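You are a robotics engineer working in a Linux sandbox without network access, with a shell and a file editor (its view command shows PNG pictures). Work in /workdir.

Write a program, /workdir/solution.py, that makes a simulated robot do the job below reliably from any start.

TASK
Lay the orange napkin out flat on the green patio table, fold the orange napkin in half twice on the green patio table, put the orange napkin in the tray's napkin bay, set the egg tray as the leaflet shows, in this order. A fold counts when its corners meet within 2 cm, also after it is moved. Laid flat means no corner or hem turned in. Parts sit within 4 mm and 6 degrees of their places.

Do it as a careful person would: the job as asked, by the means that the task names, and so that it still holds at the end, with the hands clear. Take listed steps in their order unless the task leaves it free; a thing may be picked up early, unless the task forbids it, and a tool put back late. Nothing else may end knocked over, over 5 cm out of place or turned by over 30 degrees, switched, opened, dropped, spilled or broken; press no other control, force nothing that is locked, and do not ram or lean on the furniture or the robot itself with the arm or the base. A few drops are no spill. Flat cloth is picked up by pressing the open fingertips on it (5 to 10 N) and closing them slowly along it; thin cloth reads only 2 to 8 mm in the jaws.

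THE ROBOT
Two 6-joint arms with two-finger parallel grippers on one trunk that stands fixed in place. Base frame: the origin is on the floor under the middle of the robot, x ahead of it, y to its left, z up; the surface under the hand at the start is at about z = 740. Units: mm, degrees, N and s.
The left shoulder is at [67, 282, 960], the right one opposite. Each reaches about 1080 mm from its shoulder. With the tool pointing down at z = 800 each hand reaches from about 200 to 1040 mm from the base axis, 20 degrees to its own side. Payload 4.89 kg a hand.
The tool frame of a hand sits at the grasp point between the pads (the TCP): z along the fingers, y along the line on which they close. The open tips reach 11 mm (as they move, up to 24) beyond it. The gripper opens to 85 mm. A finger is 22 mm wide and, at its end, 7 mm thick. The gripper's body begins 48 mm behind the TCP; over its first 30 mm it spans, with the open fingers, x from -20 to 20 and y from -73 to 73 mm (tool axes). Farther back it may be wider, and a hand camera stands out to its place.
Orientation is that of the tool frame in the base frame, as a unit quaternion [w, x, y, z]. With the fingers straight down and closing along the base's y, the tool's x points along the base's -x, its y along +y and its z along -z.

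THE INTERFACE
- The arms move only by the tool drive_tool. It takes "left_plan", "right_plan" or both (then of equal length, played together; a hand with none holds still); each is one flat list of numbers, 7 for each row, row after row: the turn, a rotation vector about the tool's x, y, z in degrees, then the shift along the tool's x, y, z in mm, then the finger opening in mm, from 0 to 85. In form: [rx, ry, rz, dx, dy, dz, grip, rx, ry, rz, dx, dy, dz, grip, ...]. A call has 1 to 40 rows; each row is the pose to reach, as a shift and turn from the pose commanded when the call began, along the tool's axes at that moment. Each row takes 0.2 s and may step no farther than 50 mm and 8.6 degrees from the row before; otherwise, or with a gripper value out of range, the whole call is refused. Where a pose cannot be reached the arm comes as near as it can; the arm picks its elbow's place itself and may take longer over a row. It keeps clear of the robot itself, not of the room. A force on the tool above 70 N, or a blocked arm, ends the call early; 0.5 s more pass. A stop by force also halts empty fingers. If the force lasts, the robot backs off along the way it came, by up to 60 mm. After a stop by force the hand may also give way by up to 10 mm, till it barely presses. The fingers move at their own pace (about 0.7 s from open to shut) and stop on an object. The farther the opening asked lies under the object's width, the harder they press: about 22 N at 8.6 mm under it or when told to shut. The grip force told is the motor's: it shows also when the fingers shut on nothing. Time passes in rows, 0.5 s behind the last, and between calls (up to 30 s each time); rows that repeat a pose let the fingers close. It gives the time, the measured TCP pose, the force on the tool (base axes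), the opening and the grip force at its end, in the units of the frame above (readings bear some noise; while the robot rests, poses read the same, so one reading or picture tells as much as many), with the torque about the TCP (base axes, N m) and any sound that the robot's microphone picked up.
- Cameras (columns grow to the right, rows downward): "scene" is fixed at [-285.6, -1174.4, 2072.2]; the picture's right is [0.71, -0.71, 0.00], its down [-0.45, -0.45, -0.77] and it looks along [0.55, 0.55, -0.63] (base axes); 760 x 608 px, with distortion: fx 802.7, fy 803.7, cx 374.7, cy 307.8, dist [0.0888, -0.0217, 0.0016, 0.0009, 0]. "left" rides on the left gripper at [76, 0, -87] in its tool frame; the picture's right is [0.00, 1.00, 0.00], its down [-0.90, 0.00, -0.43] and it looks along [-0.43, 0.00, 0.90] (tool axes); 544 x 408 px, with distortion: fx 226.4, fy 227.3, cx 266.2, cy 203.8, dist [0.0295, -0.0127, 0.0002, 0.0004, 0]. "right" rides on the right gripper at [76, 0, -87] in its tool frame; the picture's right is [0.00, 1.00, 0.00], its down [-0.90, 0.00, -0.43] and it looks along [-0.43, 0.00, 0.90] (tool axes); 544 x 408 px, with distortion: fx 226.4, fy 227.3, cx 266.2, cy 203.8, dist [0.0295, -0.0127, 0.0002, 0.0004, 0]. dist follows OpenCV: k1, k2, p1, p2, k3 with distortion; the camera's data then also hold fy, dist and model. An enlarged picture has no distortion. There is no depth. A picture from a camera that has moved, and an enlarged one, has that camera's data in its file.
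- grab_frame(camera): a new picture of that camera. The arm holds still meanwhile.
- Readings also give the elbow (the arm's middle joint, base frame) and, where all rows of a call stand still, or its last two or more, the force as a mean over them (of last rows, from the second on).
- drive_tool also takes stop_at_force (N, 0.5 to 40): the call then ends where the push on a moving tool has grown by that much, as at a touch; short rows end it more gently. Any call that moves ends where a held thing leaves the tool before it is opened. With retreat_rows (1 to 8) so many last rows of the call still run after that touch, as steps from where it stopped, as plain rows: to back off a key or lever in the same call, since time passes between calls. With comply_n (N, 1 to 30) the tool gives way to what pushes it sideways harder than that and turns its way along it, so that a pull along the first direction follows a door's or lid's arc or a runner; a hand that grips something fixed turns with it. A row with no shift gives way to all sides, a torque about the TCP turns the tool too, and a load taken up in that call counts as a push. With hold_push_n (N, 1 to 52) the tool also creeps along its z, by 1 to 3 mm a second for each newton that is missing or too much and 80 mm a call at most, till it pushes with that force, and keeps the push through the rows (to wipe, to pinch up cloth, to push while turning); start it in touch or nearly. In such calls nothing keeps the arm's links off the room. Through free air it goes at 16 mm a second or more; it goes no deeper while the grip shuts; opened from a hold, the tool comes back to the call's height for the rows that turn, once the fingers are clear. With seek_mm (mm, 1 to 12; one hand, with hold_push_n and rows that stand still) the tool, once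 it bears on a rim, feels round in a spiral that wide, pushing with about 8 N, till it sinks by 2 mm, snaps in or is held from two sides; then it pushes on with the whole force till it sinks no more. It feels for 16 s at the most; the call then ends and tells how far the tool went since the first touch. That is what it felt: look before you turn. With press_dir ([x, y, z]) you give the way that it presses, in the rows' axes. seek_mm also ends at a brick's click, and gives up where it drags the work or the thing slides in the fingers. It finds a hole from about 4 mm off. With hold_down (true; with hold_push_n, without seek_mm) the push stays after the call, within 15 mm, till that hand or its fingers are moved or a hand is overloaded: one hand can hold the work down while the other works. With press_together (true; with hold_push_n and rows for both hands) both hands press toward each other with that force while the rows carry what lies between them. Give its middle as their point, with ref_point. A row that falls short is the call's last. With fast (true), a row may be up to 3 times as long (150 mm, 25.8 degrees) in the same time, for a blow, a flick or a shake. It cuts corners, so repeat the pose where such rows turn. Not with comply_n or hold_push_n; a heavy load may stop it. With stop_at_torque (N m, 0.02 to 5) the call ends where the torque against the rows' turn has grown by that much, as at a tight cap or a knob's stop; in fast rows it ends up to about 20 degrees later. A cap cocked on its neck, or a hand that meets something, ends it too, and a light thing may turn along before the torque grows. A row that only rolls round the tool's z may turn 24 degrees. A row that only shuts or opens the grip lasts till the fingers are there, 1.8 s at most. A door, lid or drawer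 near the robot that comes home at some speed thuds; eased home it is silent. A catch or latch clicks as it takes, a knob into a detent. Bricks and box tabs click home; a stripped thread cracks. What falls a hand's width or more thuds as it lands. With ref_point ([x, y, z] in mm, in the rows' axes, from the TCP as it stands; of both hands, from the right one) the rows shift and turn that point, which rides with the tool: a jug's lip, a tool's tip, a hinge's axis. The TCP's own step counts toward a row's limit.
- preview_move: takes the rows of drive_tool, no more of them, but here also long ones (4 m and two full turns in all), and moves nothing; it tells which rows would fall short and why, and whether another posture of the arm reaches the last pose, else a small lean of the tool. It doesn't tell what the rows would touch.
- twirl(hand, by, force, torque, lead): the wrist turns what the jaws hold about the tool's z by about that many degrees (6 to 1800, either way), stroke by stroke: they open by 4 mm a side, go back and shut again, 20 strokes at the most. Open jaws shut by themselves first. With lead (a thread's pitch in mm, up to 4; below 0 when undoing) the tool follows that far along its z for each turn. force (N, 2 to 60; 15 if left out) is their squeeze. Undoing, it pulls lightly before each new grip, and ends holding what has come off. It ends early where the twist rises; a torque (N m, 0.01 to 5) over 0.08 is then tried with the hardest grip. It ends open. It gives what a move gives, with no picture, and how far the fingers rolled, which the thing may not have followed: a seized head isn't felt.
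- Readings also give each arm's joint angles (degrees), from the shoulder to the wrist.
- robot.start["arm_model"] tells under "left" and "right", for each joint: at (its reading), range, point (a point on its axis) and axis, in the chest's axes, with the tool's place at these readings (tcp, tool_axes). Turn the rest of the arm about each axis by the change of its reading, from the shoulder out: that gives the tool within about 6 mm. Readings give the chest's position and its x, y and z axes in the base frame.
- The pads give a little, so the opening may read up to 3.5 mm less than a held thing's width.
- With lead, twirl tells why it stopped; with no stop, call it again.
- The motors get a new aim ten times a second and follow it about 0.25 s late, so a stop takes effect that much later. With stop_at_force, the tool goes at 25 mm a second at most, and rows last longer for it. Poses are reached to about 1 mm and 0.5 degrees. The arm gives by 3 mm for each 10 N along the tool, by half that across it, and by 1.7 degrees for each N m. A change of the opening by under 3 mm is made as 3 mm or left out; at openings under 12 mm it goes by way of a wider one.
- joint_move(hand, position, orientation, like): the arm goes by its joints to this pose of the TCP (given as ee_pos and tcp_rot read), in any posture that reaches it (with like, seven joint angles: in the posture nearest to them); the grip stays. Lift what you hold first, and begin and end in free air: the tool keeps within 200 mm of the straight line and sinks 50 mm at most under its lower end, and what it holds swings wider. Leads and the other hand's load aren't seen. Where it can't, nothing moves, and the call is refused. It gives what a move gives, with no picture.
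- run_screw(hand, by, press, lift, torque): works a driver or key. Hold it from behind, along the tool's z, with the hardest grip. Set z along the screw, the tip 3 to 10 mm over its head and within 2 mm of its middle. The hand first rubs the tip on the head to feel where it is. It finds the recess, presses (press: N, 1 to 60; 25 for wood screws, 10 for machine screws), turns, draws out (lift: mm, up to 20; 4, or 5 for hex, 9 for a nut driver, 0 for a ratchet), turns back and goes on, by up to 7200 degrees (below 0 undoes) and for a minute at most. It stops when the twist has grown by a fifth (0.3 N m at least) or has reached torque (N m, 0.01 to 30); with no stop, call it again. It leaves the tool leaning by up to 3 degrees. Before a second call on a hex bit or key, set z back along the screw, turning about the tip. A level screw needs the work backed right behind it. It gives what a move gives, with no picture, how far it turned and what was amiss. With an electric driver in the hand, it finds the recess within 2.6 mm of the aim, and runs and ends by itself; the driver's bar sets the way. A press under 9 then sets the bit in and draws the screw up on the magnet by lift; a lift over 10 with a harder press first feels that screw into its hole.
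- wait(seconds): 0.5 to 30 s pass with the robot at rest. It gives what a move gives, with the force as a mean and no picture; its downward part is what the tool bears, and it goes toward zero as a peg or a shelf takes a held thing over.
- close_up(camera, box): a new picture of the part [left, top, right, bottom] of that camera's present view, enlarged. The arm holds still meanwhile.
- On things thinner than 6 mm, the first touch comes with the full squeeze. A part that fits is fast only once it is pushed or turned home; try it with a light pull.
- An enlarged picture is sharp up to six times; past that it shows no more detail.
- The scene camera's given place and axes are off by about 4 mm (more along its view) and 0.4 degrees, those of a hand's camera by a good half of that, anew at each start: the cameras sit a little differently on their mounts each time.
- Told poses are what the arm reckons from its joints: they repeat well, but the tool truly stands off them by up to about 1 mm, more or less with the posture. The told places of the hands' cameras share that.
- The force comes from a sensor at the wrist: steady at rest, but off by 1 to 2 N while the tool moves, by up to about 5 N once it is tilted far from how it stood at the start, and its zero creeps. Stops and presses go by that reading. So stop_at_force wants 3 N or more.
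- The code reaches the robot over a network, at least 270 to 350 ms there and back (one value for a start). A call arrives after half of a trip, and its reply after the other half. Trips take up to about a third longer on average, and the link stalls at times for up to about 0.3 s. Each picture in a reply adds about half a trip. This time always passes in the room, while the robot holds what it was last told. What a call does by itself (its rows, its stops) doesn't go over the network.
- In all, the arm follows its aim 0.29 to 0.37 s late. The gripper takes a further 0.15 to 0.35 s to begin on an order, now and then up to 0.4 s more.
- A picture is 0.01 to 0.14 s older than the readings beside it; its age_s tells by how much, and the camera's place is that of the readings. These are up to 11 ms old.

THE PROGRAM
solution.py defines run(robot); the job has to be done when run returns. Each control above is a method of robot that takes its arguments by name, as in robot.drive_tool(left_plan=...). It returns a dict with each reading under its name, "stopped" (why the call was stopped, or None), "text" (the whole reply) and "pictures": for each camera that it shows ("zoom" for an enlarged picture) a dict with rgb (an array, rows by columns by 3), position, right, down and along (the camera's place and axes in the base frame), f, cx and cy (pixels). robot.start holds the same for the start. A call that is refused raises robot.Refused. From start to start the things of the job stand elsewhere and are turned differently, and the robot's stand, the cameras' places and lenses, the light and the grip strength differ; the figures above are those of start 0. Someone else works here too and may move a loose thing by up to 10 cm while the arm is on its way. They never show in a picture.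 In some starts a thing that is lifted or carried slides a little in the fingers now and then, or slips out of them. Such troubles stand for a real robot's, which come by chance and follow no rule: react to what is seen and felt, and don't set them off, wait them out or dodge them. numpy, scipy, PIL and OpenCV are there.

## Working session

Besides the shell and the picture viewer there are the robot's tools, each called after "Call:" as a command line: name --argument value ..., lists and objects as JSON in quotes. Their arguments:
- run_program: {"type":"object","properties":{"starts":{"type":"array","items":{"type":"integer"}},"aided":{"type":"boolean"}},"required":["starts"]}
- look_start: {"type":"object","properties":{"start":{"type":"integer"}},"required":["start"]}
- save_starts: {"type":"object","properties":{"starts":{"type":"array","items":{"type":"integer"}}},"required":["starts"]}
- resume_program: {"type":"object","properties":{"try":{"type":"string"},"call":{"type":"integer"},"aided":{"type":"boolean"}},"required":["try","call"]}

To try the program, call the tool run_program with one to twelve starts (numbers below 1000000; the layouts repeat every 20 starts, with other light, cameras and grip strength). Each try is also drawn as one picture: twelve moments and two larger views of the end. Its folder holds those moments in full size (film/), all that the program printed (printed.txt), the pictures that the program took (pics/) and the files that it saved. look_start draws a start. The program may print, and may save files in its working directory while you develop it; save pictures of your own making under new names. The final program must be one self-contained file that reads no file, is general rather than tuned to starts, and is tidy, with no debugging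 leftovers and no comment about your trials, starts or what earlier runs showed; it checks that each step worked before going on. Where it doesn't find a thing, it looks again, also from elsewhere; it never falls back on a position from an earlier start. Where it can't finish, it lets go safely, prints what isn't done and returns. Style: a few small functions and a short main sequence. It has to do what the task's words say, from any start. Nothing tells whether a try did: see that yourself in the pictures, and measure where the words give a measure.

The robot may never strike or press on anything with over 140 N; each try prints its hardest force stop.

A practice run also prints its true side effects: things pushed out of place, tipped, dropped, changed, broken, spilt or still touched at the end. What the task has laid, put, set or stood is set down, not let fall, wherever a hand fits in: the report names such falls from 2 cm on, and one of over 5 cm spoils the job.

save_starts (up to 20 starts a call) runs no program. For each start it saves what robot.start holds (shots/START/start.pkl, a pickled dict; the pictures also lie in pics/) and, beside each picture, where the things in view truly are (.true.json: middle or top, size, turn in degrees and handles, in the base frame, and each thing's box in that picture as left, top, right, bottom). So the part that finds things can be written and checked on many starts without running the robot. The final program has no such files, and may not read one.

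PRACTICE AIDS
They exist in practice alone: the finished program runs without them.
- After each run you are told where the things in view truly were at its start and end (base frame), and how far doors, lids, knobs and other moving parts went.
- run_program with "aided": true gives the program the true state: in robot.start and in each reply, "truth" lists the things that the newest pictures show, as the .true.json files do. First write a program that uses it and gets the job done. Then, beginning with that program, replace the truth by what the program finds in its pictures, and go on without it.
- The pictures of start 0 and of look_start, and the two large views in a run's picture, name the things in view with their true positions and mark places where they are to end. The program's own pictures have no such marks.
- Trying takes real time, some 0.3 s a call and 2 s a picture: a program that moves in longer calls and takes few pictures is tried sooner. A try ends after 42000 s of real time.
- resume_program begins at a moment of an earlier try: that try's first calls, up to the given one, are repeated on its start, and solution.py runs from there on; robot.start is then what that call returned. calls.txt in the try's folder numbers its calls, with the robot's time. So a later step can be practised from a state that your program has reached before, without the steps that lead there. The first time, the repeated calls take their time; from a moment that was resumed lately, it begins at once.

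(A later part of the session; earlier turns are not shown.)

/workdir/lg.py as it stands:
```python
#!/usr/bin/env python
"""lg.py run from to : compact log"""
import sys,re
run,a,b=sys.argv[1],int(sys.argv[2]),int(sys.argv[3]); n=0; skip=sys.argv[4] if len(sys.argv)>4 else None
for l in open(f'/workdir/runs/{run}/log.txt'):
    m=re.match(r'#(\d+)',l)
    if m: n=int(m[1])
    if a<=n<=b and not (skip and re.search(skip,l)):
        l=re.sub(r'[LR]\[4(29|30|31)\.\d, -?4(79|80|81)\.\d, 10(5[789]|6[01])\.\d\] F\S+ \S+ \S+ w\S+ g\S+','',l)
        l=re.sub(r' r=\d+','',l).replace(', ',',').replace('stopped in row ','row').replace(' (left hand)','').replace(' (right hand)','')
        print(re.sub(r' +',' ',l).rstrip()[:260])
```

Call:
run_program --starts '[27,28,32,37,21,22,25,29,30,33,36,38]' --aided true

```text
start 27: the program ran to its end; ended at 912 s after 343 calls; force stops 0; side effects: none; picture: runs/033_start27/film.png
truly, at the start (base frame, mm): orange napkin middle [709.0, 138.0, 760.0], its own corners [[697.0, 175.0, 741.0], [626.0, 145.0, 741.0], [784.0, 44.0, 741.0], [802.0, 190.0, 750.0]], 23% lying open; green patio table top [780.0, 120.0, 740.0], turned -90.0 degrees; tray's napkin bay top [699.0, 458.0, 746.0], turned -90.0 degrees; egg cup middle [588.0, -198.0, 762.0], turned -80.0 degrees; boiled egg middle [645.0, -96.0, 760.0], turned -86.0 degrees; egg cup middle [624.0, -50.0, 762.0], turned -111.0 degrees; boiled egg middle [532.0, -69.0, 768.0], turned -165.0 degrees; salt pot middle [575.0, -269.0, 767.0], turned 108.0 degrees; pepper pot middle [503.0, -285.0, 767.0], turned -119.0 degrees; honey pot middle [632.0, -333.0, 762.0], turned -160.0 degrees; honey pot lid middle [767.0, -310.0, 756.0], turned 52.0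 degrees; egg tray middle [638.0, 458.0, 753.0], turned -90.0 degrees
truly, at the end (base frame, mm): orange napkin middle [617.0, 134.0, 742.0], its own corners [[473.0, -35.0, 741.0], [457.0, 277.0, 743.0], [749.0, 299.0, 753.0], [769.0, -2.0, 751.0]], 94% lying open; green patio table top [780.0, 120.0, 740.0], turned -90.0 degrees; tray's napkin bay top [699.0, 458.0, 746.0], turned -90.0 degrees; egg cup middle [588.0, -198.0, 762.0], turned -80.0 degrees; boiled egg middle [545.0, -366.0, 760.0], turned -176.0 degrees; egg cup middle [657.0, -244.0, 762.0], turned -54.0 degrees; boiled egg middle [502.0, -187.0, 768.0], turned 165.0 degrees; salt pot middle [575.0, -269.0, 767.0], turned 108.0 degrees; pepper pot middle [503.0, -285.0, 767.0], turned -119.0 degrees; honey pot middle [632.0, -333.0, 762.0], turned -160.0 degrees; honey pot lid middle [767.0, -310.0, 756.0], turned 52.0 degrees; divider board middle [585.0, -613.0, 776.0], turned -90.0 degrees; egg tray middle [638.0, 458.0, 753.0], turned -90.0 degrees; cane plate middle [498.0, -660.0, 757.0], turned -90.0 degrees; grooved shelf board middle [635.0, -660.0, 776.0], turned -90.0 degrees; divider board middle [585.0, -707.0, 776.0], turned -90.0 degrees
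dev time limit

start 28: the program ran to its end; ended at 886 s after 339 calls; force stops 0; side effects: none; picture: runs/033_start28/film.png
truly, at the start (base frame, mm): orange napkin middle [702.0, 106.0, 760.0], its own corners [[666.0, 139.0, 741.0], [618.0, 57.0, 742.0], [776.0, 68.0, 741.0], [788.0, 201.0, 741.0]], 27% lying open; green patio table top [780.0, 120.0, 740.0], turned -90.0 degrees; tray's napkin bay top [699.0, 458.0, 746.0], turned -90.0 degrees; egg cup middle [637.0, -420.0, 762.0], turned -152.0 degrees; boiled egg middle [573.0, -244.0, 768.0], turned -92.0 degrees; egg cup middle [583.0, -129.0, 762.0], turned 8.0 degrees; boiled egg middle [611.0, -42.0, 768.0], turned 0.0 degrees; salt pot middle [499.0, -23.0, 767.0], turned -25.0 degrees; pepper pot middle [479.0, -130.0, 767.0], turned -6.0 degrees; honey pot middle [511.0, -296.0, 762.0], turned -95.0 degrees; honey pot lid middle [831.0, -302.0, 756.0], turned -8.0 degrees; egg tray middle [638.0, 458.0, 753.0], turned -90.0 degrees; leaflet middle [994.0, -152.0, 873.0], turned -92.0 degrees; divider board middle [585.0, -613.0, 776.0], turned -90.0 degrees
truly, at the end (base frame, mm): orange napkin middle [707.0, 459.0, 749.0], its own corners [[639.0, 382.0, 761.0], [633.0, 389.0, 747.0], [626.0, 388.0, 754.0], [639.0, 380.0, 761.0]], 26% lying open; green patio table top [780.0, 120.0, 740.0], turned -90.0 degrees; tray's napkin bay top [699.0, 458.0, 746.0], turned -90.0 degrees; egg cup middle [637.0, -420.0, 762.0], turned -152.0 degrees; boiled egg middle [573.0, -244.0, 768.0], turned -92.0 degrees; egg cup middle [638.0, -187.0, 762.0], turned -22.0 degrees; boiled egg middle [651.0, -285.0, 768.0], turned -15.0 degrees; salt pot middle [553.0, -369.0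, 767.0], turned -40.0 degrees; pepper pot middle [483.0, -187.0, 767.0], turned -7.0 degrees; honey pot middle [511.0, -296.0, 762.0], turned -95.0 degrees; honey pot lid middle [831.0, -302.0, 756.0], turned -8.0 degrees; divider board middle [585.0, -613.0, 776.0], turned -90.0 degrees; egg tray middle [638.0, 458.0, 753.0], turned -90.0 degrees; cane plate middle [498.0, -660.0, 757.0], turned -90.0 degrees; grooved shelf board middle [635.0, -660.0, 776.0], turned -90.0 degrees; divider board middle [585.0, -707.0, 776.0], turned -90.0 degrees
dev time limit

start 32: the program ran to its end; ended at 904 s after 345 calls; force stops 0; side effects: none; picture: runs/033_start32/film.png
truly, at the start (base frame, mm): orange napkin middle [708.0, 123.0, 759.0], its own corners [[668.0, 151.0, 741.0], [614.0, 88.0, 747.0], [788.0, 81.0, 743.0], [813.0, 217.0, 741.0]], 28% lying open; green patio table top [830.0, 70.0, 740.0], turned -90.0 degrees; tray's napkin bay top [749.0, 408.0, 746.0], turned -90.0 degrees; egg cup middle [883.0, -248.0, 762.0], turned -86.0 degrees; boiled egg middle [693.0, -463.0, 768.0], turned -44.0 degrees; egg cup middle [876.0, -95.0, 762.0], turned 163.0 degrees; boiled egg middle [759.0, -76.0, 768.0], turned -84.0 degrees; salt pot middle [610.0, -71.0, 767.0], turned 27.0 degrees; pepper pot middle [656.0, -297.0, 767.0], turned -106.0 degrees; honey pot middle [582.0, -277.0, 762.0], turned -54.0 degrees; honey pot lid middle [834.0, -365.0, 756.0], turned -165.0 degrees; egg tray middle [688.0, 408.0, 753.0], turned -90.0 degrees
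truly, at the end (base frame, mm): orange napkin middle [569.0, 74.0, 743.0], its own corners [[480.0, 210.0, 757.0], [499.0, -78.0, 741.0], [503.0, -85.0, 742.0], [509.0, 211.0, 754.0]], 49% lying open; green patio table top [830.0, 70.0, 740.0], turned -90.0 degrees; tray's napkin bay top [749.0, 408.0, 746.0], turned -90.0 degrees; egg cup middle [883.0, -248.0, 762.0], turned -86.0 degrees; boiled egg middle [693.0, -463.0, 768.0], turned -44.0 degrees; egg cup middle [723.0, -350.0, 762.0], turned 163.0 degrees; boiled egg middle [709.0, -239.0, 768.0], turned -68.0 degrees; salt pot middle [598.0, -371.0, 754.0], turned -180.0 degrees; pepper pot middle [656.0, -297.0, 767.0], turned -106.0 degrees; honey pot middle [582.0, -277.0, 762.0], turned -54.0 degrees; honey pot lid middle [834.0, -365.0, 756.0], turned -165.0 degrees; divider board middle [635.0, -663.0, 776.0], turned -90.0 degrees; egg tray middle [688.0, 408.0, 753.0], turned -90.0 degrees; cane plate middle [548.0, -710.0, 757.0], turned -90.0 degrees; grooved shelf board middle [685.0, -710.0, 776.0], turned -90.0 degrees; divider board middle [635.0, -757.0, 776.0], turned -90.0 degrees
dev time limit

start 37: the program ran to its end; ended at 918 s after 350 calls; force stops 0; side effects: none; picture: runs/033_start37/film.png
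truly, at the start (base frame, mm): orange napkin middle [636.0, 153.0, 759.0], its own corners [[610.0, 189.0, 741.0], [553.0, 126.0, 741.0], [717.0, 112.0, 741.0], [755.0, 203.0, 741.0]], 25% lying open; green patio table top [780.0, 120.0, 740.0], turned -90.0 degrees; tray's napkin bay top [699.0, 458.0, 746.0], turned -90.0 degrees; egg cup middle [626.0, -105.0, 762.0], turned -50.0 degrees; boiled egg middle [821.0, -56.0, 768.0], turned -176.0 degrees; egg cup middle [648.0, -284.0, 762.0], turned 166.0 degrees; boiled egg middle [663.0, -30.0, 768.0], turned -175.0 degrees; salt pot middle [571.0, -293.0, 767.0], turned 39.0 degrees; pepper pot middle [831.0, -165.0, 767.0], turned 12.0 degrees; honey pot middle [518.0, -84.0, 762.0], turned 71.0 degrees; honey pot lid middle [612.0, -194.0, 756.0], turned -117.0 degrees; egg tray middle [638.0, 458.0, 753.0], turned -90.0 degrees
truly, at the end (base frame, mm): orange napkin middle [547.0, 8.0, 744.0], its own corners [[478.0, -69.0, 745.0], [481.0, -81.0, 743.0], [483.0, -80.0, 753.0], [480.0, -65.0, 741.0]], 26% lying open; green patio table top [780.0, 120.0, 740.0], turned -90.0 degrees; tray's napkin bay top [699.0, 458.0, 746.0], turned -90.0 degrees; egg cup middle [643.0, -371.0, 762.0], turned -21.0 degrees; boiled egg middle [826.0, -302.0, 768.0], turned -176.0 degrees; egg cup middle [648.0, -284.0, 762.0], turned 166.0 degrees; boiled egg middle [744.0, -374.0, 760.0], turned -157.0 degrees; salt pot middle [571.0, -293.0, 767.0], turned 39.0 degrees; pepper pot middle [831.0, -165.0, 767.0], turned 12.0 degrees; honey pot middle [518.0, -190.0, 762.0], turned 71.0 degrees; honey pot lid middle [612.0, -194.0, 756.0], turned -117.0 degrees; divider board middle [585.0, -613.0, 776.0], turned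 -90.0 degrees; egg tray middle [638.0, 458.0, 753.0], turned -90.0 degrees; cane plate middle [498.0, -660.0, 757.0], turned -90.0 degrees; grooved shelf board middle [635.0, -660.0, 776.0], turned -90.0 degrees; divider board middle [585.0, -707.0, 776.0], turned -90.0 degrees
dev time limit

start 21: the program ran to its end; ended at 679 s after 253 calls; force stops 0; side effects: none; picture: runs/033_start21/film.png
truly, at the start (base frame, mm): orange napkin middle [694.0, -81.0, 756.0], its own corners [[658.0, -47.0, 741.0], [610.0, -134.0, 742.0], [801.0, -83.0, 741.0], [722.0, 0.0, 741.0]], 28% lying open; green patio table top [730.0, -80.0, 740.0], turned -90.0 degrees; tray's napkin bay top [649.0, 258.0, 746.0], turned -90.0 degrees; egg cup middle [533.0, -228.0, 762.0], turned 173.0 degrees; boiled egg middle [456.0, -435.0, 768.0], turned -179.0 degrees; egg cup middle [738.0, -547.0, 762.0], turned -38.0 degrees; boiled egg middle [784.0, -363.0, 768.0], turned -27.0 degrees; salt pot middle [664.0, -261.0, 767.0], turned -60.0 degrees; pepper pot middle [445.0, -353.0, 767.0], turned 97.0 degrees; honey pot middle [779.0, -161.0, 762.0], turned -106.0 degrees; honey pot lid middle [589.0, -435.0, 756.0], turned 102.0 degrees; egg tray middle [588.0, 258.0, 753.0], turned -90.0 degrees
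truly, at the end (base frame, mm): orange napkin middle [650.0, 259.0, 749.0], its own corners [[574.0, 182.0, 747.0], [578.0, 181.0, 747.0], [580.0, 182.0, 759.0], [578.0, 181.0, 758.0]], 26% lying open; green patio table top [730.0, -80.0, 740.0], turned -90.0 degrees; tray's napkin bay top [649.0, 258.0, 746.0], turned -90.0 degrees; egg cup middle [522.0, -387.0, 762.0], turned 172.0 degrees; boiled egg middle [456.0, -435.0, 768.0], turned -179.0 degrees; egg cup middle [738.0, -547.0, 762.0], turned -38.0 degrees; boiled egg middle [784.0, -363.0, 768.0], turned -27.0 degrees; salt pot middle [648.0, -514.0, 767.0], turned 0.0 degrees; pepper pot middle [521.0, -499.0, 767.0], turned 52.0 degrees; honey pot middle [802.0, -612.0, 762.0], turned -91.0 degrees; honey pot lid middle [589.0, -435.0, 756.0], turned 102.0 degrees; egg tray middle [588.0, 258.0, 753.0], turned -90.0 degrees; divider board middle [535.0, -813.0, 776.0], turned -90.0 degrees
done

start 22: the program ran to its end; ended at 912 s after 326 calls; force stops 0; side effects: none; picture: runs/033_start22/film.png
truly, at the start (base frame, mm): orange napkin middle [588.0, 135.0, 758.0], its own corners [[568.0, 170.0, 741.0], [500.0, 118.0, 741.0], [657.0, 55.0, 741.0], [707.0, 146.0, 752.0]], 24% lying open; green patio table top [680.0, 120.0, 740.0], turned -90.0 degrees; tray's napkin bay top [599.0, 458.0, 746.0], turned -90.0 degrees; egg cup middle [692.0, -62.0, 762.0], turned 0.0 degrees; boiled egg middle [460.0, -30.0, 768.0], turned -3.0 degrees; egg cup middle [523.0, -249.0, 762.0], turned -174.0 degrees; boiled egg middle [536.0, -40.0, 768.0], turned -69.0 degrees; salt pot middle [367.0, -216.0, 767.0], turned -104.0 degrees; pepper pot middle [507.0, -184.0, 767.0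], turned -33.0 degrees; honey pot middle [609.0, -350.0, 762.0], turned -89.0 degrees; honey pot lid middle [378.0, 26.0, 756.0], turned -165.0 degrees; egg tray middle [538.0, 458.0, 753.0], turned -90.0 degrees; leaflet middle [886.0, -191.0, 873.0], turned -94.0 degrees
truly, at the end (base frame, mm): orange napkin middle [431.0, 35.0, 744.0], its own corners [[357.0, -39.0, 746.0], [396.0, -54.0, 743.0], [362.0, -38.0, 744.0], [361.0, -40.0, 744.0]], 27% lying open; green patio table top [680.0, 120.0, 740.0], turned -90.0 degrees; tray's napkin bay top [599.0, 458.0, 746.0], turned -90.0 degrees; egg cup middle [694.0, -315.0, 762.0], turned -75.0 degrees; boiled egg middle [497.0, -343.0, 768.0], turned -3.0 degrees; egg cup middle [523.0, -249.0, 762.0], turned -174.0 degrees; boiled egg middle [442.0, -273.0, 768.0], turned -68.0 degrees; salt pot middle [367.0, -216.0, 767.0], turned -104.0 degrees; pepper pot middle [507.0, -184.0, 767.0], turned -33.0 degrees; honey pot middle [609.0, -350.0, 762.0], turned -89.0 degrees; honey pot lid middle [386.0, -343.0, 756.0], turned -165.0 degrees; divider board middle [485.0, -613.0, 776.0], turned -90.0 degrees; egg tray middle [538.0, 458.0, 753.0], turned -90.0 degrees; grooved shelf board middle [535.0, -660.0, 776.0], turned -90.0 degrees; cane plate middle [398.0, -660.0, 757.0], turned -90.0 degrees; divider board middle [485.0, -707.0, 776.0], turned -90.0 degrees
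dev time limit

start 25: the program ran to its end; ended at 553 s after 216 calls; force stops 0; side effects: none; picture: runs/033_start25/film.png
truly, at the start (base frame, mm): orange napkin middle [646.0, 4.0, 759.0], its own corners [[610.0, 32.0, 741.0], [562.0, -34.0, 741.0], [743.0, -58.0, 741.0], [708.0, 102.0, 741.0]], 26% lying open; green patio table top [780.0, 20.0, 740.0], turned -90.0 degrees; tray's napkin bay top [699.0, 358.0, 746.0], turned -90.0 degrees; egg cup middle [493.0, -505.0, 762.0], turned -146.0 degrees; boiled egg middle [604.0, -144.0, 768.0], turned -85.0 degrees; egg cup middle [577.0, -498.0, 762.0], turned 35.0 degrees; boiled egg middle [710.0, -453.0, 768.0], turned -175.0 degrees; salt pot middle [497.0, -66.0, 767.0], turned -170.0 degrees; pepper pot middle [824.0, -149.0, 767.0], turned -141.0 degrees; honey pot middle [628.0, -399.0, 762.0], turned 0.0 degrees; honey pot lid middle [620.0, -276.0, 756.0], turned -163.0 degrees; leaflet middle [978.0, -328.0, 873.0], turned -93.0 degrees; egg tray middle [638.0, 358.0, 753.0], turned -90.0 degrees; divider board middle [585.0, -713.0, 776.0], turned -90.0 degrees; roof board middle [735.0, -760.0, 790.0], turned -90.0 degrees; plain shelf board middle [685.0, -760.0, 776.0], turned -90.0 degrees
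truly, at the end (base frame, mm): orange napkin middle [697.0, 354.0, 749.0], its own corners [[628.0, 277.0, 760.0], [624.0, 277.0, 747.0], [623.0, 278.0, 749.0], [633.0, 271.0, 749.0]], 25% lying open; green patio table top [780.0, 20.0, 740.0], turned -90.0 degrees; tray's napkin bay top [699.0, 358.0, 746.0], turned -90.0 degrees; egg cup middle [493.0, -505.0, 762.0], turned -146.0 degrees; boiled egg middle [532.0, -290.0, 768.0], turned -85.0 degrees; egg cup middle [577.0, -498.0, 762.0], turned 35.0 degrees; boiled egg middle [710.0, -453.0, 768.0], turned -175.0 degrees; salt pot middle [476.0, -361.0, 767.0], turned -170.0 degrees; pepper pot middle [813.0, -416.0, 767.0], turned -141.0 degrees; honey pot middle [628.0, -399.0, 762.0], turned 0.0 degrees; honey pot lid middle [620.0, -276.0, 756.0], turned -163.0 degrees; egg tray middle [638.0, 358.0, 753.0], turned -90.0 degrees; divider board middle [585.0, -713.0, 776.0], turned -90.0 degrees; cane plate middle [498.0, -760.0, 757.0], turned -90.0 degrees; grooved shelf board middle [635.0, -760.0, 776.0], turned -90.0 degrees
done

start 29: the program ran to its end; ended at 963 s after 362 calls; force stops 0; side effects: none; picture: runs/033_start29/film.png
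truly, at the start (base frame, mm): orange napkin middle [802.0, 105.0, 759.0], its own corners [[771.0, 142.0, 741.0], [744.0, 42.0, 741.0], [854.0, 83.0, 745.0], [826.0, 196.0, 741.0]], 23% lying open; green patio table top [830.0, 70.0, 740.0], turned -90.0 degrees; tray's napkin bay top [749.0, 408.0, 746.0], turned -90.0 degrees; egg cup middle [595.0, -169.0, 762.0], turned -101.0 degrees; boiled egg middle [743.0, -139.0, 768.0], turned 28.0 degrees; egg cup middle [819.0, -340.0, 762.0], turned 116.0 degrees; boiled egg middle [562.0, -243.0, 768.0], turned 174.0 degrees; salt pot middle [582.0, -77.0, 767.0], turned -130.0 degrees; pepper pot middle [867.0, -211.0, 767.0], turned -84.0 degrees; honey pot middle [763.0, -425.0, 762.0], turned -169.0 degrees; honey pot lid middle [692.0, -275.0, 756.0], turned -159.0 degrees; egg tray middle [688.0, 408.0, 753.0], turned -90.0 degrees
truly, at the end (base frame, mm): orange napkin middle [575.0, -19.0, 744.0], its own corners [[507.0, -98.0, 741.0], [515.0, -95.0, 752.0], [534.0, -112.0, 747.0], [501.0, -91.0, 745.0]], 26% lying open; green patio table top [830.0, 70.0, 740.0], turned -90.0 degrees; tray's napkin bay top [749.0, 408.0, 746.0], turned -90.0 degrees; egg cup middle [592.0, -324.0, 762.0], turned -147.0 degrees; boiled egg middle [691.0, -365.0, 768.0], turned 13.0 degrees; egg cup middle [819.0, -340.0, 762.0], turned 116.0 degrees; boiled egg middle [562.0, -243.0, 768.0], turned 174.0 degrees; salt pot middle [535.0, -394.0, 767.0], turned -131.0 degrees; pepper pot middle [872.0, -407.0, 767.0], turned -84.0 degrees; honey pot middle [763.0, -425.0, 762.0], turned -169.0 degrees; honey pot lid middle [692.0, -275.0, 756.0], turned -159.0 degrees; egg tray middle [688.0, 408.0, 753.0], turned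 -90.0 degrees; divider board middle [635.0, -663.0, 776.0], turned -90.0 degrees; cane plate middle [548.0, -710.0, 757.0], turned -90.0 degrees; grooved shelf board middle [685.0, -710.0, 776.0], turned -90.0 degrees; divider board middle [635.0, -757.0, 776.0], turned -90.0 degrees
dev time limit

start 30: the program ran to its end; ended at 894 s after 349 calls; force stops 0; side effects: none; picture: runs/033_start30/film.png
truly, at the start (base frame, mm): orange napkin middle [737.0, 188.0, 760.0], its own corners [[707.0, 221.0, 741.0], [647.0, 138.0, 746.0], [801.0, 136.0, 741.0], [855.0, 250.0, 741.0]], 27% lying open; green patio table top [830.0, 120.0, 740.0], turned -90.0 degrees; tray's napkin bay top [749.0, 458.0, 746.0], turned -90.0 degrees; egg cup middle [663.0, -272.0, 762.0], turned 178.0 degrees; boiled egg middle [717.0, -127.0, 768.0], turned -30.0 degrees; egg cup middle [828.0, -41.0, 762.0], turned -64.0 degrees; boiled egg middle [569.0, -36.0, 768.0], turned -64.0 degrees; salt pot middle [700.0, -61.0, 767.0], turned 33.0 degrees; pepper pot middle [586.0, -136.0, 767.0], turned 97.0 degrees; honey pot middle [918.0, -87.0, 762.0], turned -10.0 degrees; honey pot lid middle [602.0, -399.0, 756.0], turned -1.0 degrees; egg tray middle [688.0, 458.0, 753.0], turned -90.0 degrees
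truly, at the end (base frame, mm): orange napkin middle [591.0, 135.0, 742.0], its own corners [[518.0, -17.0, 748.0], [514.0, -16.0, 748.0], [522.0, 288.0, 743.0], [524.0, 281.0, 746.0]], 50% lying open; green patio table top [830.0, 120.0, 740.0], turned -90.0 degrees; tray's napkin bay top [749.0, 458.0, 746.0], turned -90.0 degrees; egg cup middle [663.0, -272.0, 762.0], turned 178.0 degrees; boiled egg middle [705.0, -190.0, 768.0], turned 15.0 degrees; egg cup middle [887.0, -302.0, 762.0], turned -109.0 degrees; boiled egg middle [747.0, -316.0, 768.0], turned -64.0 degrees; salt pot middle [566.0, -275.0, 767.0], turned 48.0 degrees; pepper pot middle [592.0, -190.0, 767.0], turned 111.0 degrees; honey pot middle [916.0, -205.0, 762.0], turned -10.0 degrees; honey pot lid middle [602.0, -399.0, 756.0], turned -1.0 degrees; divider board middle [635.0, -613.0, 776.0], turned -90.0 degrees; cane plate middle [548.0, -660.0, 757.0], turned -90.0 degrees; egg tray middle [688.0, 458.0, 753.0], turned -90.0 degrees; divider board middle [635.0, -707.0, 776.0], turned -90.0 degrees; grooved shelf board middle [685.0, -660.0, 776.0], turned -90.0 degrees
dev time limit

start 33: the program ran to its end; ended at 463 s after 176 calls; force stops 0; side effects: none; picture: runs/033_start33/film.png
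truly, at the start (base frame, mm): orange napkin middle [619.0, -37.0, 760.0], its own corners [[587.0, 0.0, 741.0], [530.0, -61.0, 741.0], [699.0, -73.0, 751.0], [718.0, 34.0, 751.0]], 23% lying open; green patio table top [730.0, -80.0, 740.0], turned -90.0 degrees; tray's napkin bay top [649.0, 258.0, 746.0], turned -90.0 degrees; egg cup middle [728.0, -580.0, 762.0], turned -74.0 degrees; boiled egg middle [793.0, -312.0, 768.0], turned -133.0 degrees; egg cup middle [782.0, -493.0, 762.0], turned 68.0 degrees; boiled egg middle [644.0, -397.0, 768.0], turned 132.0 degrees; salt pot middle [688.0, -221.0, 767.0], turned 74.0 degrees; pepper pot middle [509.0, -591.0, 767.0], turned 98.0 degrees; honey pot middle [551.0, -443.0, 762.0], turned -13.0 degrees; honey pot lid middle [643.0, -483.0, 756.0], turned 18.0 degrees; egg tray middle [588.0, 258.0, 753.0], turned -90.0 degrees; leaflet middle [945.0, -349.0, 873.0], turned -90.0 degrees
truly, at the end (base frame, mm): orange napkin middle [652.0, 259.0, 749.0], its own corners [[586.0, 181.0, 754.0], [575.0, 187.0, 747.0], [576.0, 186.0, 750.0], [584.0, 175.0, 749.0]], 26% lying open; green patio table top [730.0, -80.0, 740.0], turned -90.0 degrees; tray's napkin bay top [649.0, 258.0, 746.0], turned -90.0 degrees; egg cup middle [728.0, -580.0, 762.0], turned -74.0 degrees; boiled egg middle [581.0, -574.0, 760.0], turned -94.0 degrees; egg cup middle [782.0, -493.0, 762.0], turned 68.0 degrees; boiled egg middle [644.0, -397.0, 768.0], turned 132.0 degrees; salt pot middle [480.0, -389.0, 767.0], turned 105.0 degrees; pepper pot middle [509.0, -591.0, 767.0], turned 98.0 degrees; honey pot middle [551.0, -443.0, 762.0], turned -13.0 degrees; honey pot lid middle [643.0, -483.0, 756.0], turned 18.0 degrees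; egg tray middle [588.0, 258.0, 753.0], turned -90.0 degrees
done

start 36: the program ran to its end; ended at 883 s after 322 calls; force stops 0; side effects: none; picture: runs/033_start36/film.png
truly, at the start (base frame, mm): orange napkin middle [597.0, 110.0, 758.0], its own corners [[560.0, 148.0, 741.0], [507.0, 48.0, 741.0], [670.0, 57.0, 746.0], [714.0, 188.0, 741.0]], 31% lying open; green patio table top [730.0, 70.0, 740.0], turned -90.0 degrees; tray's napkin bay top [649.0, 408.0, 746.0], turned -90.0 degrees; egg cup middle [634.0, -77.0, 762.0], turned -1.0 degrees; boiled egg middle [643.0, -198.0, 768.0], turned -36.0 degrees; egg cup middle [617.0, -427.0, 762.0], turned -66.0 degrees; boiled egg middle [760.0, -286.0, 768.0], turned 59.0 degrees; salt pot middle [769.0, -25.0, 767.0], turned -33.0 degrees; pepper pot middle [567.0, -213.0, 767.0], turned -30.0 degrees; honey pot middle [720.0, -388.0, 762.0], turned -10.0 degrees; honey pot lid middle [574.0, -296.0, 756.0], turned 158.0 degrees; egg tray middle [588.0, 408.0, 753.0], turned -90.0 degrees; leaflet middle [940.0, -196.0, 873.0], turned -85.0 degrees
truly, at the end (base frame, mm): orange napkin middle [497.0, 89.0, 743.0], its own corners [[418.0, -60.0, 750.0], [421.0, -58.0, 740.0], [423.0, 245.0, 742.0], [523.0, 214.0, 748.0]], 51% lying open; green patio table top [730.0, 70.0, 740.0], turned -90.0 degrees; tray's napkin bay top [649.0, 408.0, 746.0], turned -90.0 degrees; egg cup middle [506.0, -348.0, 762.0], turned -16.0 degrees; boiled egg middle [491.0, -251.0, 768.0], turned -36.0 degrees; egg cup middle [617.0, -427.0, 762.0], turned -66.0 degrees; boiled egg middle [760.0, -286.0, 768.0], turned 59.0 degrees; salt pot middle [799.0, -447.0, 767.0], turned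 -34.0 degrees; pepper pot middle [567.0, -213.0, 767.0], turned -30.0 degrees; honey pot middle [720.0, -388.0, 762.0], turned -10.0 degrees; honey pot lid middle [574.0, -296.0, 756.0], turned 158.0 degrees; egg tray middle [588.0, 408.0, 753.0], turned -90.0 degrees; divider board middle [535.0, -663.0, 776.0], turned -90.0 degrees; cane plate middle [448.0, -710.0, 757.0], turned -90.0 degrees; grooved shelf board middle [585.0, -710.0, 776.0], turned -90.0 degrees; divider board middle [535.0, -757.0, 776.0], turned -90.0 degrees
dev time limit

start 38: the program ran to its end; ended at 414 s after 165 calls; force stops 1, the hardest at 77 N; side effects: none; picture: runs/033_start38/film.png
truly, at the start (base frame, mm): orange napkin middle [631.0, 76.0, 759.0], its own corners [[610.0, 116.0, 741.0], [546.0, 49.0, 741.0], [708.0, 30.0, 743.0], [696.0, 176.0, 741.0]], 27% lying open; green patio table top [680.0, 70.0, 740.0], turned -90.0 degrees; tray's napkin bay top [599.0, 408.0, 746.0], turned -90.0 degrees; egg cup middle [511.0, -463.0, 762.0], turned -79.0 degrees; boiled egg middle [597.0, -164.0, 768.0], turned 131.0 degrees; egg cup middle [521.0, -70.0, 762.0], turned 59.0 degrees; boiled egg middle [440.0, -297.0, 768.0], turned -179.0 degrees; salt pot middle [429.0, -227.0, 767.0], turned -73.0 degrees; pepper pot middle [410.0, -83.0, 767.0], turned -147.0 degrees; honey pot middle [651.0, -404.0, 762.0], turned 31.0 degrees; honey pot lid middle [531.0, -272.0, 756.0], turned 28.0 degrees; egg tray middle [538.0, 408.0, 753.0], turned -90.0 degrees; leaflet middle [872.0, -226.0, 873.0], turned -87.0 degrees; roof board middle [635.0, -710.0, 790.0], turned -90.0 degrees; roof board middle [685.0, -710.0, 790.0], turned -90.0 degrees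; divider board middle [485.0, -663.0, 776.0], turned -90.0 degrees
truly, at the end (base frame, mm): orange napkin middle [602.0, 405.0, 749.0], its own corners [[526.0, 334.0, 747.0], [527.0, 335.0, 747.0], [534.0, 325.0, 760.0], [532.0, 321.0, 760.0]], 27% lying open; green patio table top [680.0, 70.0, 740.0], turned -90.0 degrees; tray's napkin bay top [599.0, 408.0, 746.0], turned -90.0 degrees; egg cup middle [511.0, -463.0, 762.0], turned -79.0 degrees; boiled egg middle [568.0, -360.0, 768.0], turned 145.0 degrees; egg cup middle [484.0, -374.0, 762.0], turned 44.0 degrees; boiled egg middle [440.0, -297.0, 768.0], turned -179.0 degrees; salt pot middle [429.0, -227.0, 767.0], turned -73.0 degrees; pepper pot middle [401.0, -374.0, 767.0], turned -132.0 degrees; honey pot middle [651.0, -404.0, 762.0], turned 31.0 degrees; honey pot lid middle [531.0, -272.0, 756.0], turned 28.0 degrees; egg tray middle [538.0, 408.0, 753.0], turned -90.0 degrees; divider board middle [485.0, -663.0, 776.0], turned -90.0 degrees; grooved shelf board middle [535.0, -710.0, 776.0], turned -90.0 degrees; cane plate middle [398.0, -710.0, 757.0], turned -90.0 degrees; plain shelf board middle [585.0, -710.0, 776.0], turned -90.0 degrees
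done
```

```bash
cd /workdir; ./dec3.py 033_start{27,28,32,37,21,22,25,29,30,33,36,38} 2>&1 | cut -c1-190
```

```text
== 033_start27
  143 lay_tai+lay_acr 0.98 z13,0,9,8 | [317,315] g8 b[3,2,1,4] N0 d8 (2,-2 4,4 -6,-2 -3,2) sc33
  174 swing+slip_of 0.5 R(1,3,1) L(0,1,1) | [161,317] g7 b[1,3,2,3] N1 d4 (-5,-1 -5,2) sc32
  212 second_+swing+slip_of 0.26 L2(0,2,1) L3(1,-6,13) L4(6,-5,11) max 9/14 | [165,165] g14 b[2,2,12,3] N2 d6 (4,11) sc30
  316 lay_tai+lay_acr 0.96 z0,2,9,4 | [313,319] g10 b[5,3,5,5] N0 d9 (2,2 1,-3 -5,2 -5,-3) sc33
  334 stroke 0.96 z0,2,10,7 | [311,321] g13 b[4,3,5,2] N0 d9 (2,2 2,-3 -8,1 -5,-4) sc33
== 033_start28
  93 lay_tai+lay_acr 0.98 z9,0,0,12 | [317,316] g7 b[3,0,1,4] N0 d5 (-1,2 -3,-2 -2,2 1,-4) sc32
  124 swing+slip_of 0.49 R(-3,3,0) L(1,-2,1) | [160,320] g8 b[5,4,4,2] N1 d3 (0,5 4,-2) sc32
  163 second_+swing+slip_of 0.27 L2(-3,2,0) L3(9,-23,1) L4(-1,-14,8) max 28/28 | [163,170] g12 b[9,2,7,3] N2 d4 (-1,7) sc33
  176 carry_t+slip_of 0.26 L2(-1,1,0) L3(16,-23,4) L4(8,-12,11) max 29/30 | [162,169] g16 b[14,3,8,10] N2 d7 (4,10) sc33
  238 lay_tai+lay_acr 0.94 z15,10,15,0 | [317,318] g16 b[5,7,4,3] N0 d14 (-4,-3 -1,2 0,-1 1,-11) sc32
  260 lay_acr 0.98 z0,0,0,13 | [317,318] g10 b[3,4,5,5] N0 d7 (2,-3 3,1 -4,-5 -5,2) sc33
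  291 swing+slip_of 0.5 R(-6,-1,12) L(-2,-2,0) | [162,321] g8 b[1,7,2,3] N1 d5 (-5,-3 -1,2) sc32
  328 second_+swing+slip_of 0.26 L2(-9,-2,3) L3(2,-15,11) L4(2,-13,12) max 17/19 | [166,163] g14 b[10,3,8,3] N2 d5 (12,2) sc32
== 033_start32
  107 STOP38(left)+lay_tai+lay_acr 0.98 z0,10,0,0 | [317,314] g9 b[2,2,1,7] N0 d3 (-1,-5 -2,2 -2,-2 -3,0) sc32
  138 swing+slip_of 0.5 R(7,1,1) L(2,-1,10) | [159,320] g6 b[3,3,3,3] N1 d3 (7,-3 0,3) sc30
  176 second_+swing+slip_of 0.27 L2(5,0,0) L3(6,-8,6) L4(-4,9,10) max 20/20 | [165,171] g15 b[14,2,4,9] N2 d6 (-7,-14) sc28
  251 lay_tai+lay_acr 0.93 z0,12,8,5 | [314,314] g22 b[0,5,3,2] N0 d8 (-4,-3 0,1 -1,-3 -5,13) sc29
  271 swing+STOP258(left) 0.92 z0,12,9,5 | [313,313] g21 b[1,6,4,8] N0 d8 (-3,-3 0,2 -1,-3 -3,16) sc29
  302 swing+slip_of 0.5 R(-4,7,0) L(-16,-7,8) | [161,321] g10 b[7,4,5,2] N1 d5 (-1,1 -1,1) sc33
  318 second_ 0.5 R(-4,7,0) L(-17,-3,8) | [163,323] g11 b[6,3,4,4] N1 d7 (-2,1 3,2) sc32
  334 second_ 0.49 R(-4,7,0) L(-21,-6,9) | [163,323] g11 b[6,4,5,4] N1 d7 (-2,2 3,0) sc32
== 033_start37
  108 lay_tai+lay_acr 0.96 z0,-1,8,0 | [317,316] g29 b[4,2,1,27] N0 d5 (3,-2 5,1 -6,-3 -7,0) sc32
  140 lay_acr 0.98 z9,20,0,10 | [319,318] g5 b[3,1,3,5] N0 d9 (-4,-1 -2,1 3,-2 2,4) sc33
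  171 swing+slip_of 0.5 R(-5,-5,1) L(-18,-17,-7) | [163,327] g17 b[5,17,4,4] N1 d8 (3,-3 -1,12) sc30
  216 lay_tai+lay_acr 0.23  | [165,218] g69 b[28,17,63,39] N0 d27 (6,4 15,-6 -1,-10 -15,-6) sc11
  274 lay_tai+lay_acr 0.96 z0,4,0,6 | [318,314] g9 b[5,5,7,6] N0 d7 (0,3 -2,-4 -1,-1 1,-2) sc32
  305 swing+slip_of 0.5 R(3,-2,14) L(-2,-5,4) | [161,319] g8 b[3,5,3,2] N1 d3 (0,2 3,1) sc32
  344 second_+swing+slip_of 0.26 L2(-1,-4,4) L3(2,-15,2) L4(4,-14,12) max 15/19 | [165,164] g12 b[2,4,10,4] N2 d4 (-1,-2) sc34
== 033_start21
  149 lay_tai+lay_acr 0.94 z0,11,4,0 | [318,316] g37 b[2,3,5,14] N0 d5 (2,2 4,-1 -1,2 -11,9) sc32
  171 lay_acr 0.98 z6,0,6,9 | [322,317] g11 b[5,2,2,2] N0 d5 (-2,2 -3,-3 1,0 1,-5) sc33
  202 swing+slip_of 0.5 R(-6,3,2) L(-2,-7,-2) | [162,322] g8 b[5,3,3,1] N1 d5 (2,4 3,-1) sc32
  240 second_+swing+slip_of 0.26 L2(-6,3,0) L3(-7,-3,9) L4(-6,-5,11) max 8/14 | [164,161] g11 b[1,1,9,3] N2 d4 (0,-2) sc34
  252 carry_t+slip_of 0.26 L2(-4,1,0) L3(0,0,11) L4(2,1,12) max 6/13 | [160,161] g10 b[4,4,4,9] N2 d6 (2,-4) sc34
== 033_start22
  99 lay_tai+lay_acr 0.96 z0,0,9,2 | [321,317] g27 b[1,2,1,27] N0 d6 (4,-3 4,3 -5,0 -4,2) sc32
  237 lay_acr+lay_tai 0.98 z0,0,14,10 | [319,318] g10 b[9,4,5,3] N0 d4 (4,-4 1,5 -8,-2 -2,0) sc29
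  257 swing+STOP244(left) 0.98 z0,0,14,10 | [319,319] g10 b[9,5,8,4] N0 d3 (4,-4 1,6 -7,-3 -5,3) sc30
  288 swing+slip_of 0.5 R(3,3,-1) L(10,0,14) | [160,325] g8 b[3,5,4,4] N1 d3 (-3,-1 1,3) sc32
== 033_start25
  107 lay_tai+lay_acr 0.94 z0,10,3,5 | [318,312] g18 b[1,4,1,7] N0 d6 (-1,-3 1,3 -3,-2 -3,18) sc31
  135 lay_acr 0.98 z0,0,9,11 | [317,318] g9 b[2,6,1,1] N0 d7 (2,-1 3,-2 -5,-4 -5,3) sc33
  166 swing+slip_of 0.5 R(-4,2,0) L(18,-6,22) | [158,320] g7 b[3,3,4,4] N1 d4 (-3,-3 -8,2) sc31
  203 second_+swing+slip_of 0.26 L2(-3,0,0) L3(9,-6,0) L4(1,-4,12) max 13/15 | [163,162] g8 b[4,3,3,3] N2 d4 (4,2) sc33
  215 carry_t+slip_of 0.25 L2(-1,1,2) L3(9,-6,2) L4(4,0,13) max 12/14 | [161,158] g10 b[4,6,5,9] N2 d10 (6,0) sc33
== 033_start29
  121 lay_tai+lay_acr 0.99 z3,6,10,0 | [320,316] g18 b[3,4,1,18] N0 d5 (6,-4 2,4 -8,-2 -1,2) sc34
  153 lay_acr 0.98 z9,8,0,7 | [320,320] g6 b[2,4,2,1] N0 d6 (-2,-1 -1,4 -2,-2 1,3) sc32
  184 swing+slip_of 0.52 R(-11,4,8) L(-23,-2,0) | [167,326] g11 b[5,8,3,4] N1 d9 (0,-4 -11,12) sc32
  241 lay_tai+lay_acr 0.98 z2,0,11,4 | [331,319] g26 b[6,9,5,19] N0 d12 (8,1 -2,-1 2,3 0,-1) sc32
  280 lay_acr+STOP248(left) 1.0 z0,5,0,6 | [319,321] g9 b[6,5,6,4] N0 d4 (3,4 2,-2 -4,3 -4,-2) sc33
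  311 swing+slip_of 0.51 R(-7,9,3) L(2,6,7) | [161,323] g9 b[8,2,4,3] N1 d3 (-3,8 -3,-3) sc33
  327 second_ 0.51 R(-7,9,3) L(-1,5,8) | [161,325] g9 b[8,4,4,4] N1 d3 (-3,8 -3,-3) sc33
== 033_start30
  111 lay_tai+lay_acr 0.97 z9,1,0,11 | [321,314] g6 b[3,2,1,2] N0 d6 (0,2 -2,-2 -2,1 2,-4) sc32
  142 swing+slip_of 0.5 R(-4,2,-1) L(-2,-1,1) | [160,320] g8 b[4,4,3,1] N1 d4 (1,5 2,-2) sc32
  179 second_+swing+slip_of 0.27 L2(-5,1,0) L3(-7,-10,15) L4(87,109,3) max 152/152 | [165,167] g17 b[4,3,16,3] N2 d5 (11,-6) sc23
  218 lay_tai+lay_acr 0.98 z9,14,0,5 | [322,318] g8 b[5,4,4,7] N0 d3 (-2,2 -2,-3 0,1 1,-1) sc32
  249 swing+slip_of 0.51 R(-1,3,-1) L(-1,-3,1) | [160,323] g8 b[3,5,3,2] N1 d3 (2,5 1,-3) sc32
  292 second_+swing+slip_of 0.27 L2(-1,5,0) L3(-2,-12,13) L4(52,97,2) max 122/122 | [164,169] g16 b[4,2,15,3] N2 d5 (8,-12) sc20
  331 lay_tai+lay_acr 0.98 z11,6,4,9 | [319,319] g9 b[7,3,1,8] N0 d6 (0,1 -5,-3 -1,3 1,-3) sc32
== 033_start33
  93 lay_tai+lay_acr 0.98 z0,0,4,0 | [319,315] g8 b[4,2,2,7] N0 d4 (3,-4 4,3 -6,-2 -4,1) sc33
  124 swing+slip_of 0.51 R(2,-1,6) L(2,0,12) | [161,319] g5 b[1,2,2,3] N1 d3 (-6,-3 -3,4) sc32
  163 second_+swing+slip_of 0.26 L2(2,-2,1) L3(8,-12,0) L4(8,-9,6) max 14/14 | [165,163] g11 b[6,2,7,3] N2 d4 (8,7) sc31
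  175 carry_t+slip_of 0.26 L2(1,-1,3) L3(9,-12,2) L4(11,-6,7) max 15/15 | [159,163] g16 b[7,6,8,7] N2 d11 (12,7) sc34
== 033_start36
  179 lay_tai+lay_acr 0.98 z10,4,10,0 | [316,315] g12 b[7,1,2,2] N0 d5 (-4,1 -3,-4 -2,2 2,-5) sc32
  210 swing+slip_of 0.51 R(-6,1,2) L(4,2,4) | [160,322] g8 b[5,5,3,3] N1 d5 (-1,6 5,-4) sc31
  250 second_+swing+slip_of 0.27 L2(-9,2,0) L3(7,-20,3) L4(-3,-6,10) max 27/27 | [163,171] g17 b[13,2,8,3] N2 d3 (2,10) sc32
  309 lay_tai+lay_acr 0.98 z6,0,3,11 | [317,314] g13 b[10,6,2,2] N0 d7 (-1,1 -4,-4 -1,1 2,-3) sc31
== 033_start38
  84 lay_tai+lay_acr 0.99 z8,3,0,11 | [317,317] g7 b[4,1,1,4] N0 d4 (0,2 -2,-2 -2,1 2,-2) sc32
  115 swing+slip_of 0.5 R(-3,-1,0) L(1,-3,1) | [160,322] g9 b[3,3,6,2] N1 d4 (0,4 4,-1) sc33
  152 second_+STOP120(77 N)+swing+slip_of 0.27 L2(-4,-1,0) L3(-2,-19,10) L4(1,-19,11) max 19/22 | [164,169] g8 b[3,3,4,3] N2 d3 (1,1) sc32
  164 carry_t+slip_of 0.27 L2(-1,-1,0) L3(5,-14,13) L4(7,-10,13) max 15/20 | [157,163] g12 b[8,4,5,7] N2 d7 (3,5) sc32
```

```bash
cd /workdir && python w4.py 1 033; python w2.py 33 2>/dev/null | head -30; grep -h "STOP.*left" runs/033_start*/log.txt | grep -v touch | cut -c1-250
```

```text
033/21  |L pinch 0,2 sw 0,0 end -3,-2 s 15/29 zc5 tcp-hem 8>19 e -7,-3 inset 23 -> 27 tcp-L1 17,14
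033/22  |R pinch 2,4 sw 0,0 end -1,-1 s 21/30 zc7 tcp-hem 3>3 e 9,7 inset 22 -> 11 tcp-L1 19,9
033/25  |L pinch 0,3 sw 0,0 end -3,-1 s 23/29 zc0 tcp-hem -2>23 e 1,-4 inset 26 -> 18 tcp-L1 16,18
033/27  |R pinch 4,4 sw 0,0 end 4,-22 s 20/26 zc4 tcp-hem 7>42 e 6,-5 inset 21 -> 10 tcp-L1 20,15
033/28  |R pinch 0,4 sw 0,0 end -1,3 s 24/30 zc0 tcp-hem 12>27 e -1,-14 inset 24 -> 21 tcp-L1 19,16
033/28  |R pinch 1,1 sw 0,0 end -3,0 s 21/28 zc4 tcp-hem 13>32 e 2,-15 inset 22 -> 20 tcp-L1 19,17
033/29  |L pinch 4,-3 sw 0,0 end 0,0 s 21/26 zc1 tcp-hem -8>-8 e 12,28 inset 21 -> 5 tcp-L1 17,20
033/30  |R pinch 0,3 sw 1,-1 end -3,0 s 22/28 zc0 tcp-hem -92>-92 e 92,108 inset 23 -> -70 tcp-L1 19,16
033/30  |R pinch 3,2 sw 0,0 end -3,1 s 23/32 zc0 tcp-hem -79>-82 e 53,92 inset 23 -> -29 tcp-L1 21,11
033/32  |L pinch 3,1 sw 0,0 end -2,-2 s 23/26 zc1 tcp-hem -8>12 e -4,9 inset 22 -> 27 tcp-L1 21,18
033/33  |L pinch 1,3 sw 0,0 end 2,-8 s 21/28 zc10 tcp-hem 2>33 e 8,-9 inset 24 -> 11 tcp-L1 21,16
033/36  |L pinch 2,5 sw 0,0 end -3,-1 s 18/30 zc0 tcp-hem 6>23 e -3,-6 inset 26 -> 20 tcp-L1 14,16
033/37  |L pinch 0,1 sw 0,-1 end -3,-2 s 24/32 zc0 tcp-hem -4>30 e 4,-14 inset 22 -> 18 tcp-L1 19,14
033/38  |L pinch 1,4 sw 0,0 end -2,2 s 22/26 zc0 tcp-hem 21>31 e 5,-18 inset 25 -> 16 tcp-L1 19,15
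033/21 204 L(2.0/9) w3.3 R(1.7/-5) w9.6 [3.3 g38 dF0] [3.3 g38 dF-0] [3.3 g38 dF1] max 8
033/22 290 R(1.96/1) w2.0 L(1.7/9) w2.8 [2.8 g30 dF2] [2.8 g30 dF2] [2.5 g30 dF3] max 28
033/25 168 L(1.7/-2) w3.2 R(1.7/8) w5.6 [2.7 g8 dF-0] [2.7 g8 dF-3] [2.7 g8 dF-2] max 24
033/27 176 R(1.99/9) w2.3 L(1.7/7) w2.3 [2.3 g42 dF2] [2.3 g43 dF-1] [2.3 g43 dF-1] max 12
033/28 126 R(1.7/-4) w2.7 L(0.85/-5) w2.4 [2.4 g14 dF1] [2.4 g14 dF2] [2.4 g14 dF2] max 21
033/28 293 R(1.7/-3) w3.6 L(1.7/1) w2.4 [2.4 g30 dF1] [2.4 g30 dF1] [2.4 g30 dF2] max 16
033/29 313 L(1.7/2) w10.6 max 309
033/29 329 L(1.7/7) w4.0 R(1.7/8) w2.3 [2.3 g20 dF0] [2.3 g20 dF-0] [2.3 g20 dF0] max 30
033/30 144 R(1.7/9) w2.9 L(1.7/6) w2.9 [2.9 g5 dF-2] [2.9 g5 dF-2] [2.9 g5 dF-2] max 139
033/30 251 R(2.29/7) w2.4 L(1.7/5) w2.9 [2.9 g5 dF-2] [2.9 g6 dF-2] [2.9 g6 dF-3] max 106
033/32 140 L(1.7/7) w2.8 R(1.46/12) w3.2 [2.3 g21 dF-0] [2.3 g21 dF0] [2.3 g20 dF-0] max 30
033/32 304 L(1.7/6) w10.8 max 302
033/32 320 L(1.7/2) w9.7 max 297
033/32 336 L(1.7/11) w2.8
033/33 126 L(1.81/4) w4.0 R(1.7/12) w9.6 [2.3 g26 dF1] [2.3 g26 dF-1] [2.3 g26 dF-0] max 18
033/36 212 L(1.7/9) w2.0 R(0.81/-2) w3.2 [2.0 g17 dF-0] [2.0 g17 dF2] [2.0 g17 dF2] max 26
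033/37 307 L(1.7/3) w2.4 R(1.6/5) w3.6 [2.4 g10 dF3] [2.4 g10 dF1] [2.4 g10 dF1] max 33
033/38 117 L(1.7/1) w4.1 R(1.7/12) w2.0 [4.1 g12 dF-1] [4.1 g12 dF-2] [4.1 g11 dF-2] max 8
#244 swing t=709.1 r=3674 L[618.5, 252.6, 808.3] F[0.2, -0.2, -0.8] w2.0 g30.1 R[615.8, -27.7, 807.1] F[-0.6, -0.3, -0.6] w0.0 g24.4 STOP stopped in row 5 (right hand): the held thing left the tool [[352, 271, 741], [619, 268, 783], [647, -35, 752], 
#248 lay_across t=674.5 r=3253 L[534.5, 218.3, 883.8] F[0.0, 0.2, -0.4] w0.0 g16.0 R[502.8, -58.7, 884.3] F[0.3, -0.4, -0.2] w1.7 g20.0 STOP stopped in row 5 (left hand): the held thing left the tool [[764, -108, 742], [770, 193, 741], [481, 206, 753
#38 carry t=85.1 r=185 R[606.8, -155.4, 831.6] F[-0.4, 0.2, 0.1] w20.0 g0.1 STOP stopped in row 6 (right hand): the held thing left the tool
#258 swing t=682.9 r=3727 L[762.8, 201.2, 806.6] F[-1.4, -0.9, -0.2] w8.1 g20.4 R[774.2, -47.4, 806.6] F[-0.7, -0.5, -0.4] w0.0 g17.1 STOP stopped in row 5 (right hand): the held thing left the tool [[767, 195, 793], [805, -51, 754], [514, -85, 749],
#120 pinch t=301.5 r=1239 L[394.1, 221.1, 765.4] F[1.0, -0.3, 1.5] w4.1 g12.3 STOP stopped in row 13 (left hand): the force on the tool passed its limit at 77 N (the readings are from [[373, -69, 742], [377, -68, 742], [371, 219, 740], [372, 220, 746
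```

```bash
cd /workdir && ./lg.py 033_start32 26 48 | cut -c1-200
```

```text
#26 pick t=58.9 R[759.6,-76.2,824.9] F[0.0,-0.1,0.2] w60.7 g0.0
#27 pick t=61.6 R[759.5,-76.1,780.8] F[-0.1,0.6,0.4] w60.7 g0.2
#28 pick t=63.4 R[759.5,-76.1,780.9] F[-0.3,0.1,0.5] w42.8 g18.6
#29 carry t=66.8 R[710.0,-238.9,797.9] F[-0.1,0.0,0.0] w42.8 g17.9
#30 lower t=70.5 R[709.9,-239.1,780.8] F[0.1,-0.5,0.4] w42.8 g18.1 STOP row12: touch
#31 withdraw t=72.1 R[709.9,-239.1,780.8] F[-0.3,-0.1,-0.1] w58.9 g0.0
#32 withdraw t=74.0 R[710.0,-239.0,890.1] F[0.0,0.0,0.0] w58.9 g0.1
#33 bring t=75.8 R[680.3,-71.6,889.0] F[0.1,-0.4,0.4] w85.1 g0.0
#34 look_down close_up [[668,151,741],[614,88,747],[788,81,743],[813,217,741]] 0.28 821.0
 TRUE ('salt pot',[610,-71,767],0,27.0)
 guess salt 0 [611.0,-71.8,740.3,0.0] 0.97 1.0 1.96
 guess egg 0 [611.2,-70.7,732.6,0.0] 0.56 0.13 0.62
 guess salt 90 [610.3,-71.7,757.6,358.0] 0.51 0.23 0.57
#35 pick t=78.5 R[611.0,-71.6,830.5] F[-0.1,-0.2,0.3] w48.1 g0.0
#36 pick t=81.5 R[611.1,-71.7,783.9] F[0.3,0.2,0.3] w48.1 g0.0
#37 pick t=83.1 R[611.1,-71.8,783.9] F[0.1,0.1,0.4] w29.9 g18.3
#38 carry t=85.1 R[606.8,-155.4,831.6] F[-0.4,0.2,0.1] w20.0 g0.1 STOP row6: the held thing left the tool
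#39 withdraw t=86.6 R[607.1,-155.5,831.7] F[-0.2,0.5,-0.3] w46.0 g0.0
#40 withdraw t=88.2 R[607.0,-155.0,890.2] F[0.2,0.1,0.1] w46.0 g0.1
#41 bring t=90.8 R[732.0,-192.7,1207.0] F[-0.1,-0.4,-0.4] w85.1 g0.1
#42 survey close_up [[668,151,741],[614,88,747],[788,81,743],[813,217,741]] 0.28 821.0
#43 bring t=94.1 R[672.1,-143.1,889.5] F[-0.1,-0.1,0.0] w85.1 g0.0
#44 look_down close_up [[668,151,741],[614,88,747],[788,81,743],[813,217,741]] 0.28 821.0
 TRUE ('salt pot',[598,-140,755],90,-16.0)
 guess salt 90 [596.9,-145.9,741.4,254.4] 0.94 0.74 1.67
 guess salt 90 [600.0,-134.6,741.8,73.8] 0.85 0.42 1.26
 guess egg 103 [601.4,-137.6,744.1,246.6] 0.75 0.33 1.04
#45 pick t=98.4 R[597.4,-146.1,811.5] F[-0.3,0.2,0.7] w48.3 g0.0
#46 pick t=101.2 R[596.5,-146.2,766.9] F[0.0,0.1,0.4] w48.3 g0.1
#47 pick t=103.6 R[596.5,-146.1,766.6] F[0.1,0.2,0.3] w28.8 g20.0
#48 carry t=111.2 R[597.5,-364.8,785.1] F[0.0,-0.1,-0.4] w28.8 g20.6
```

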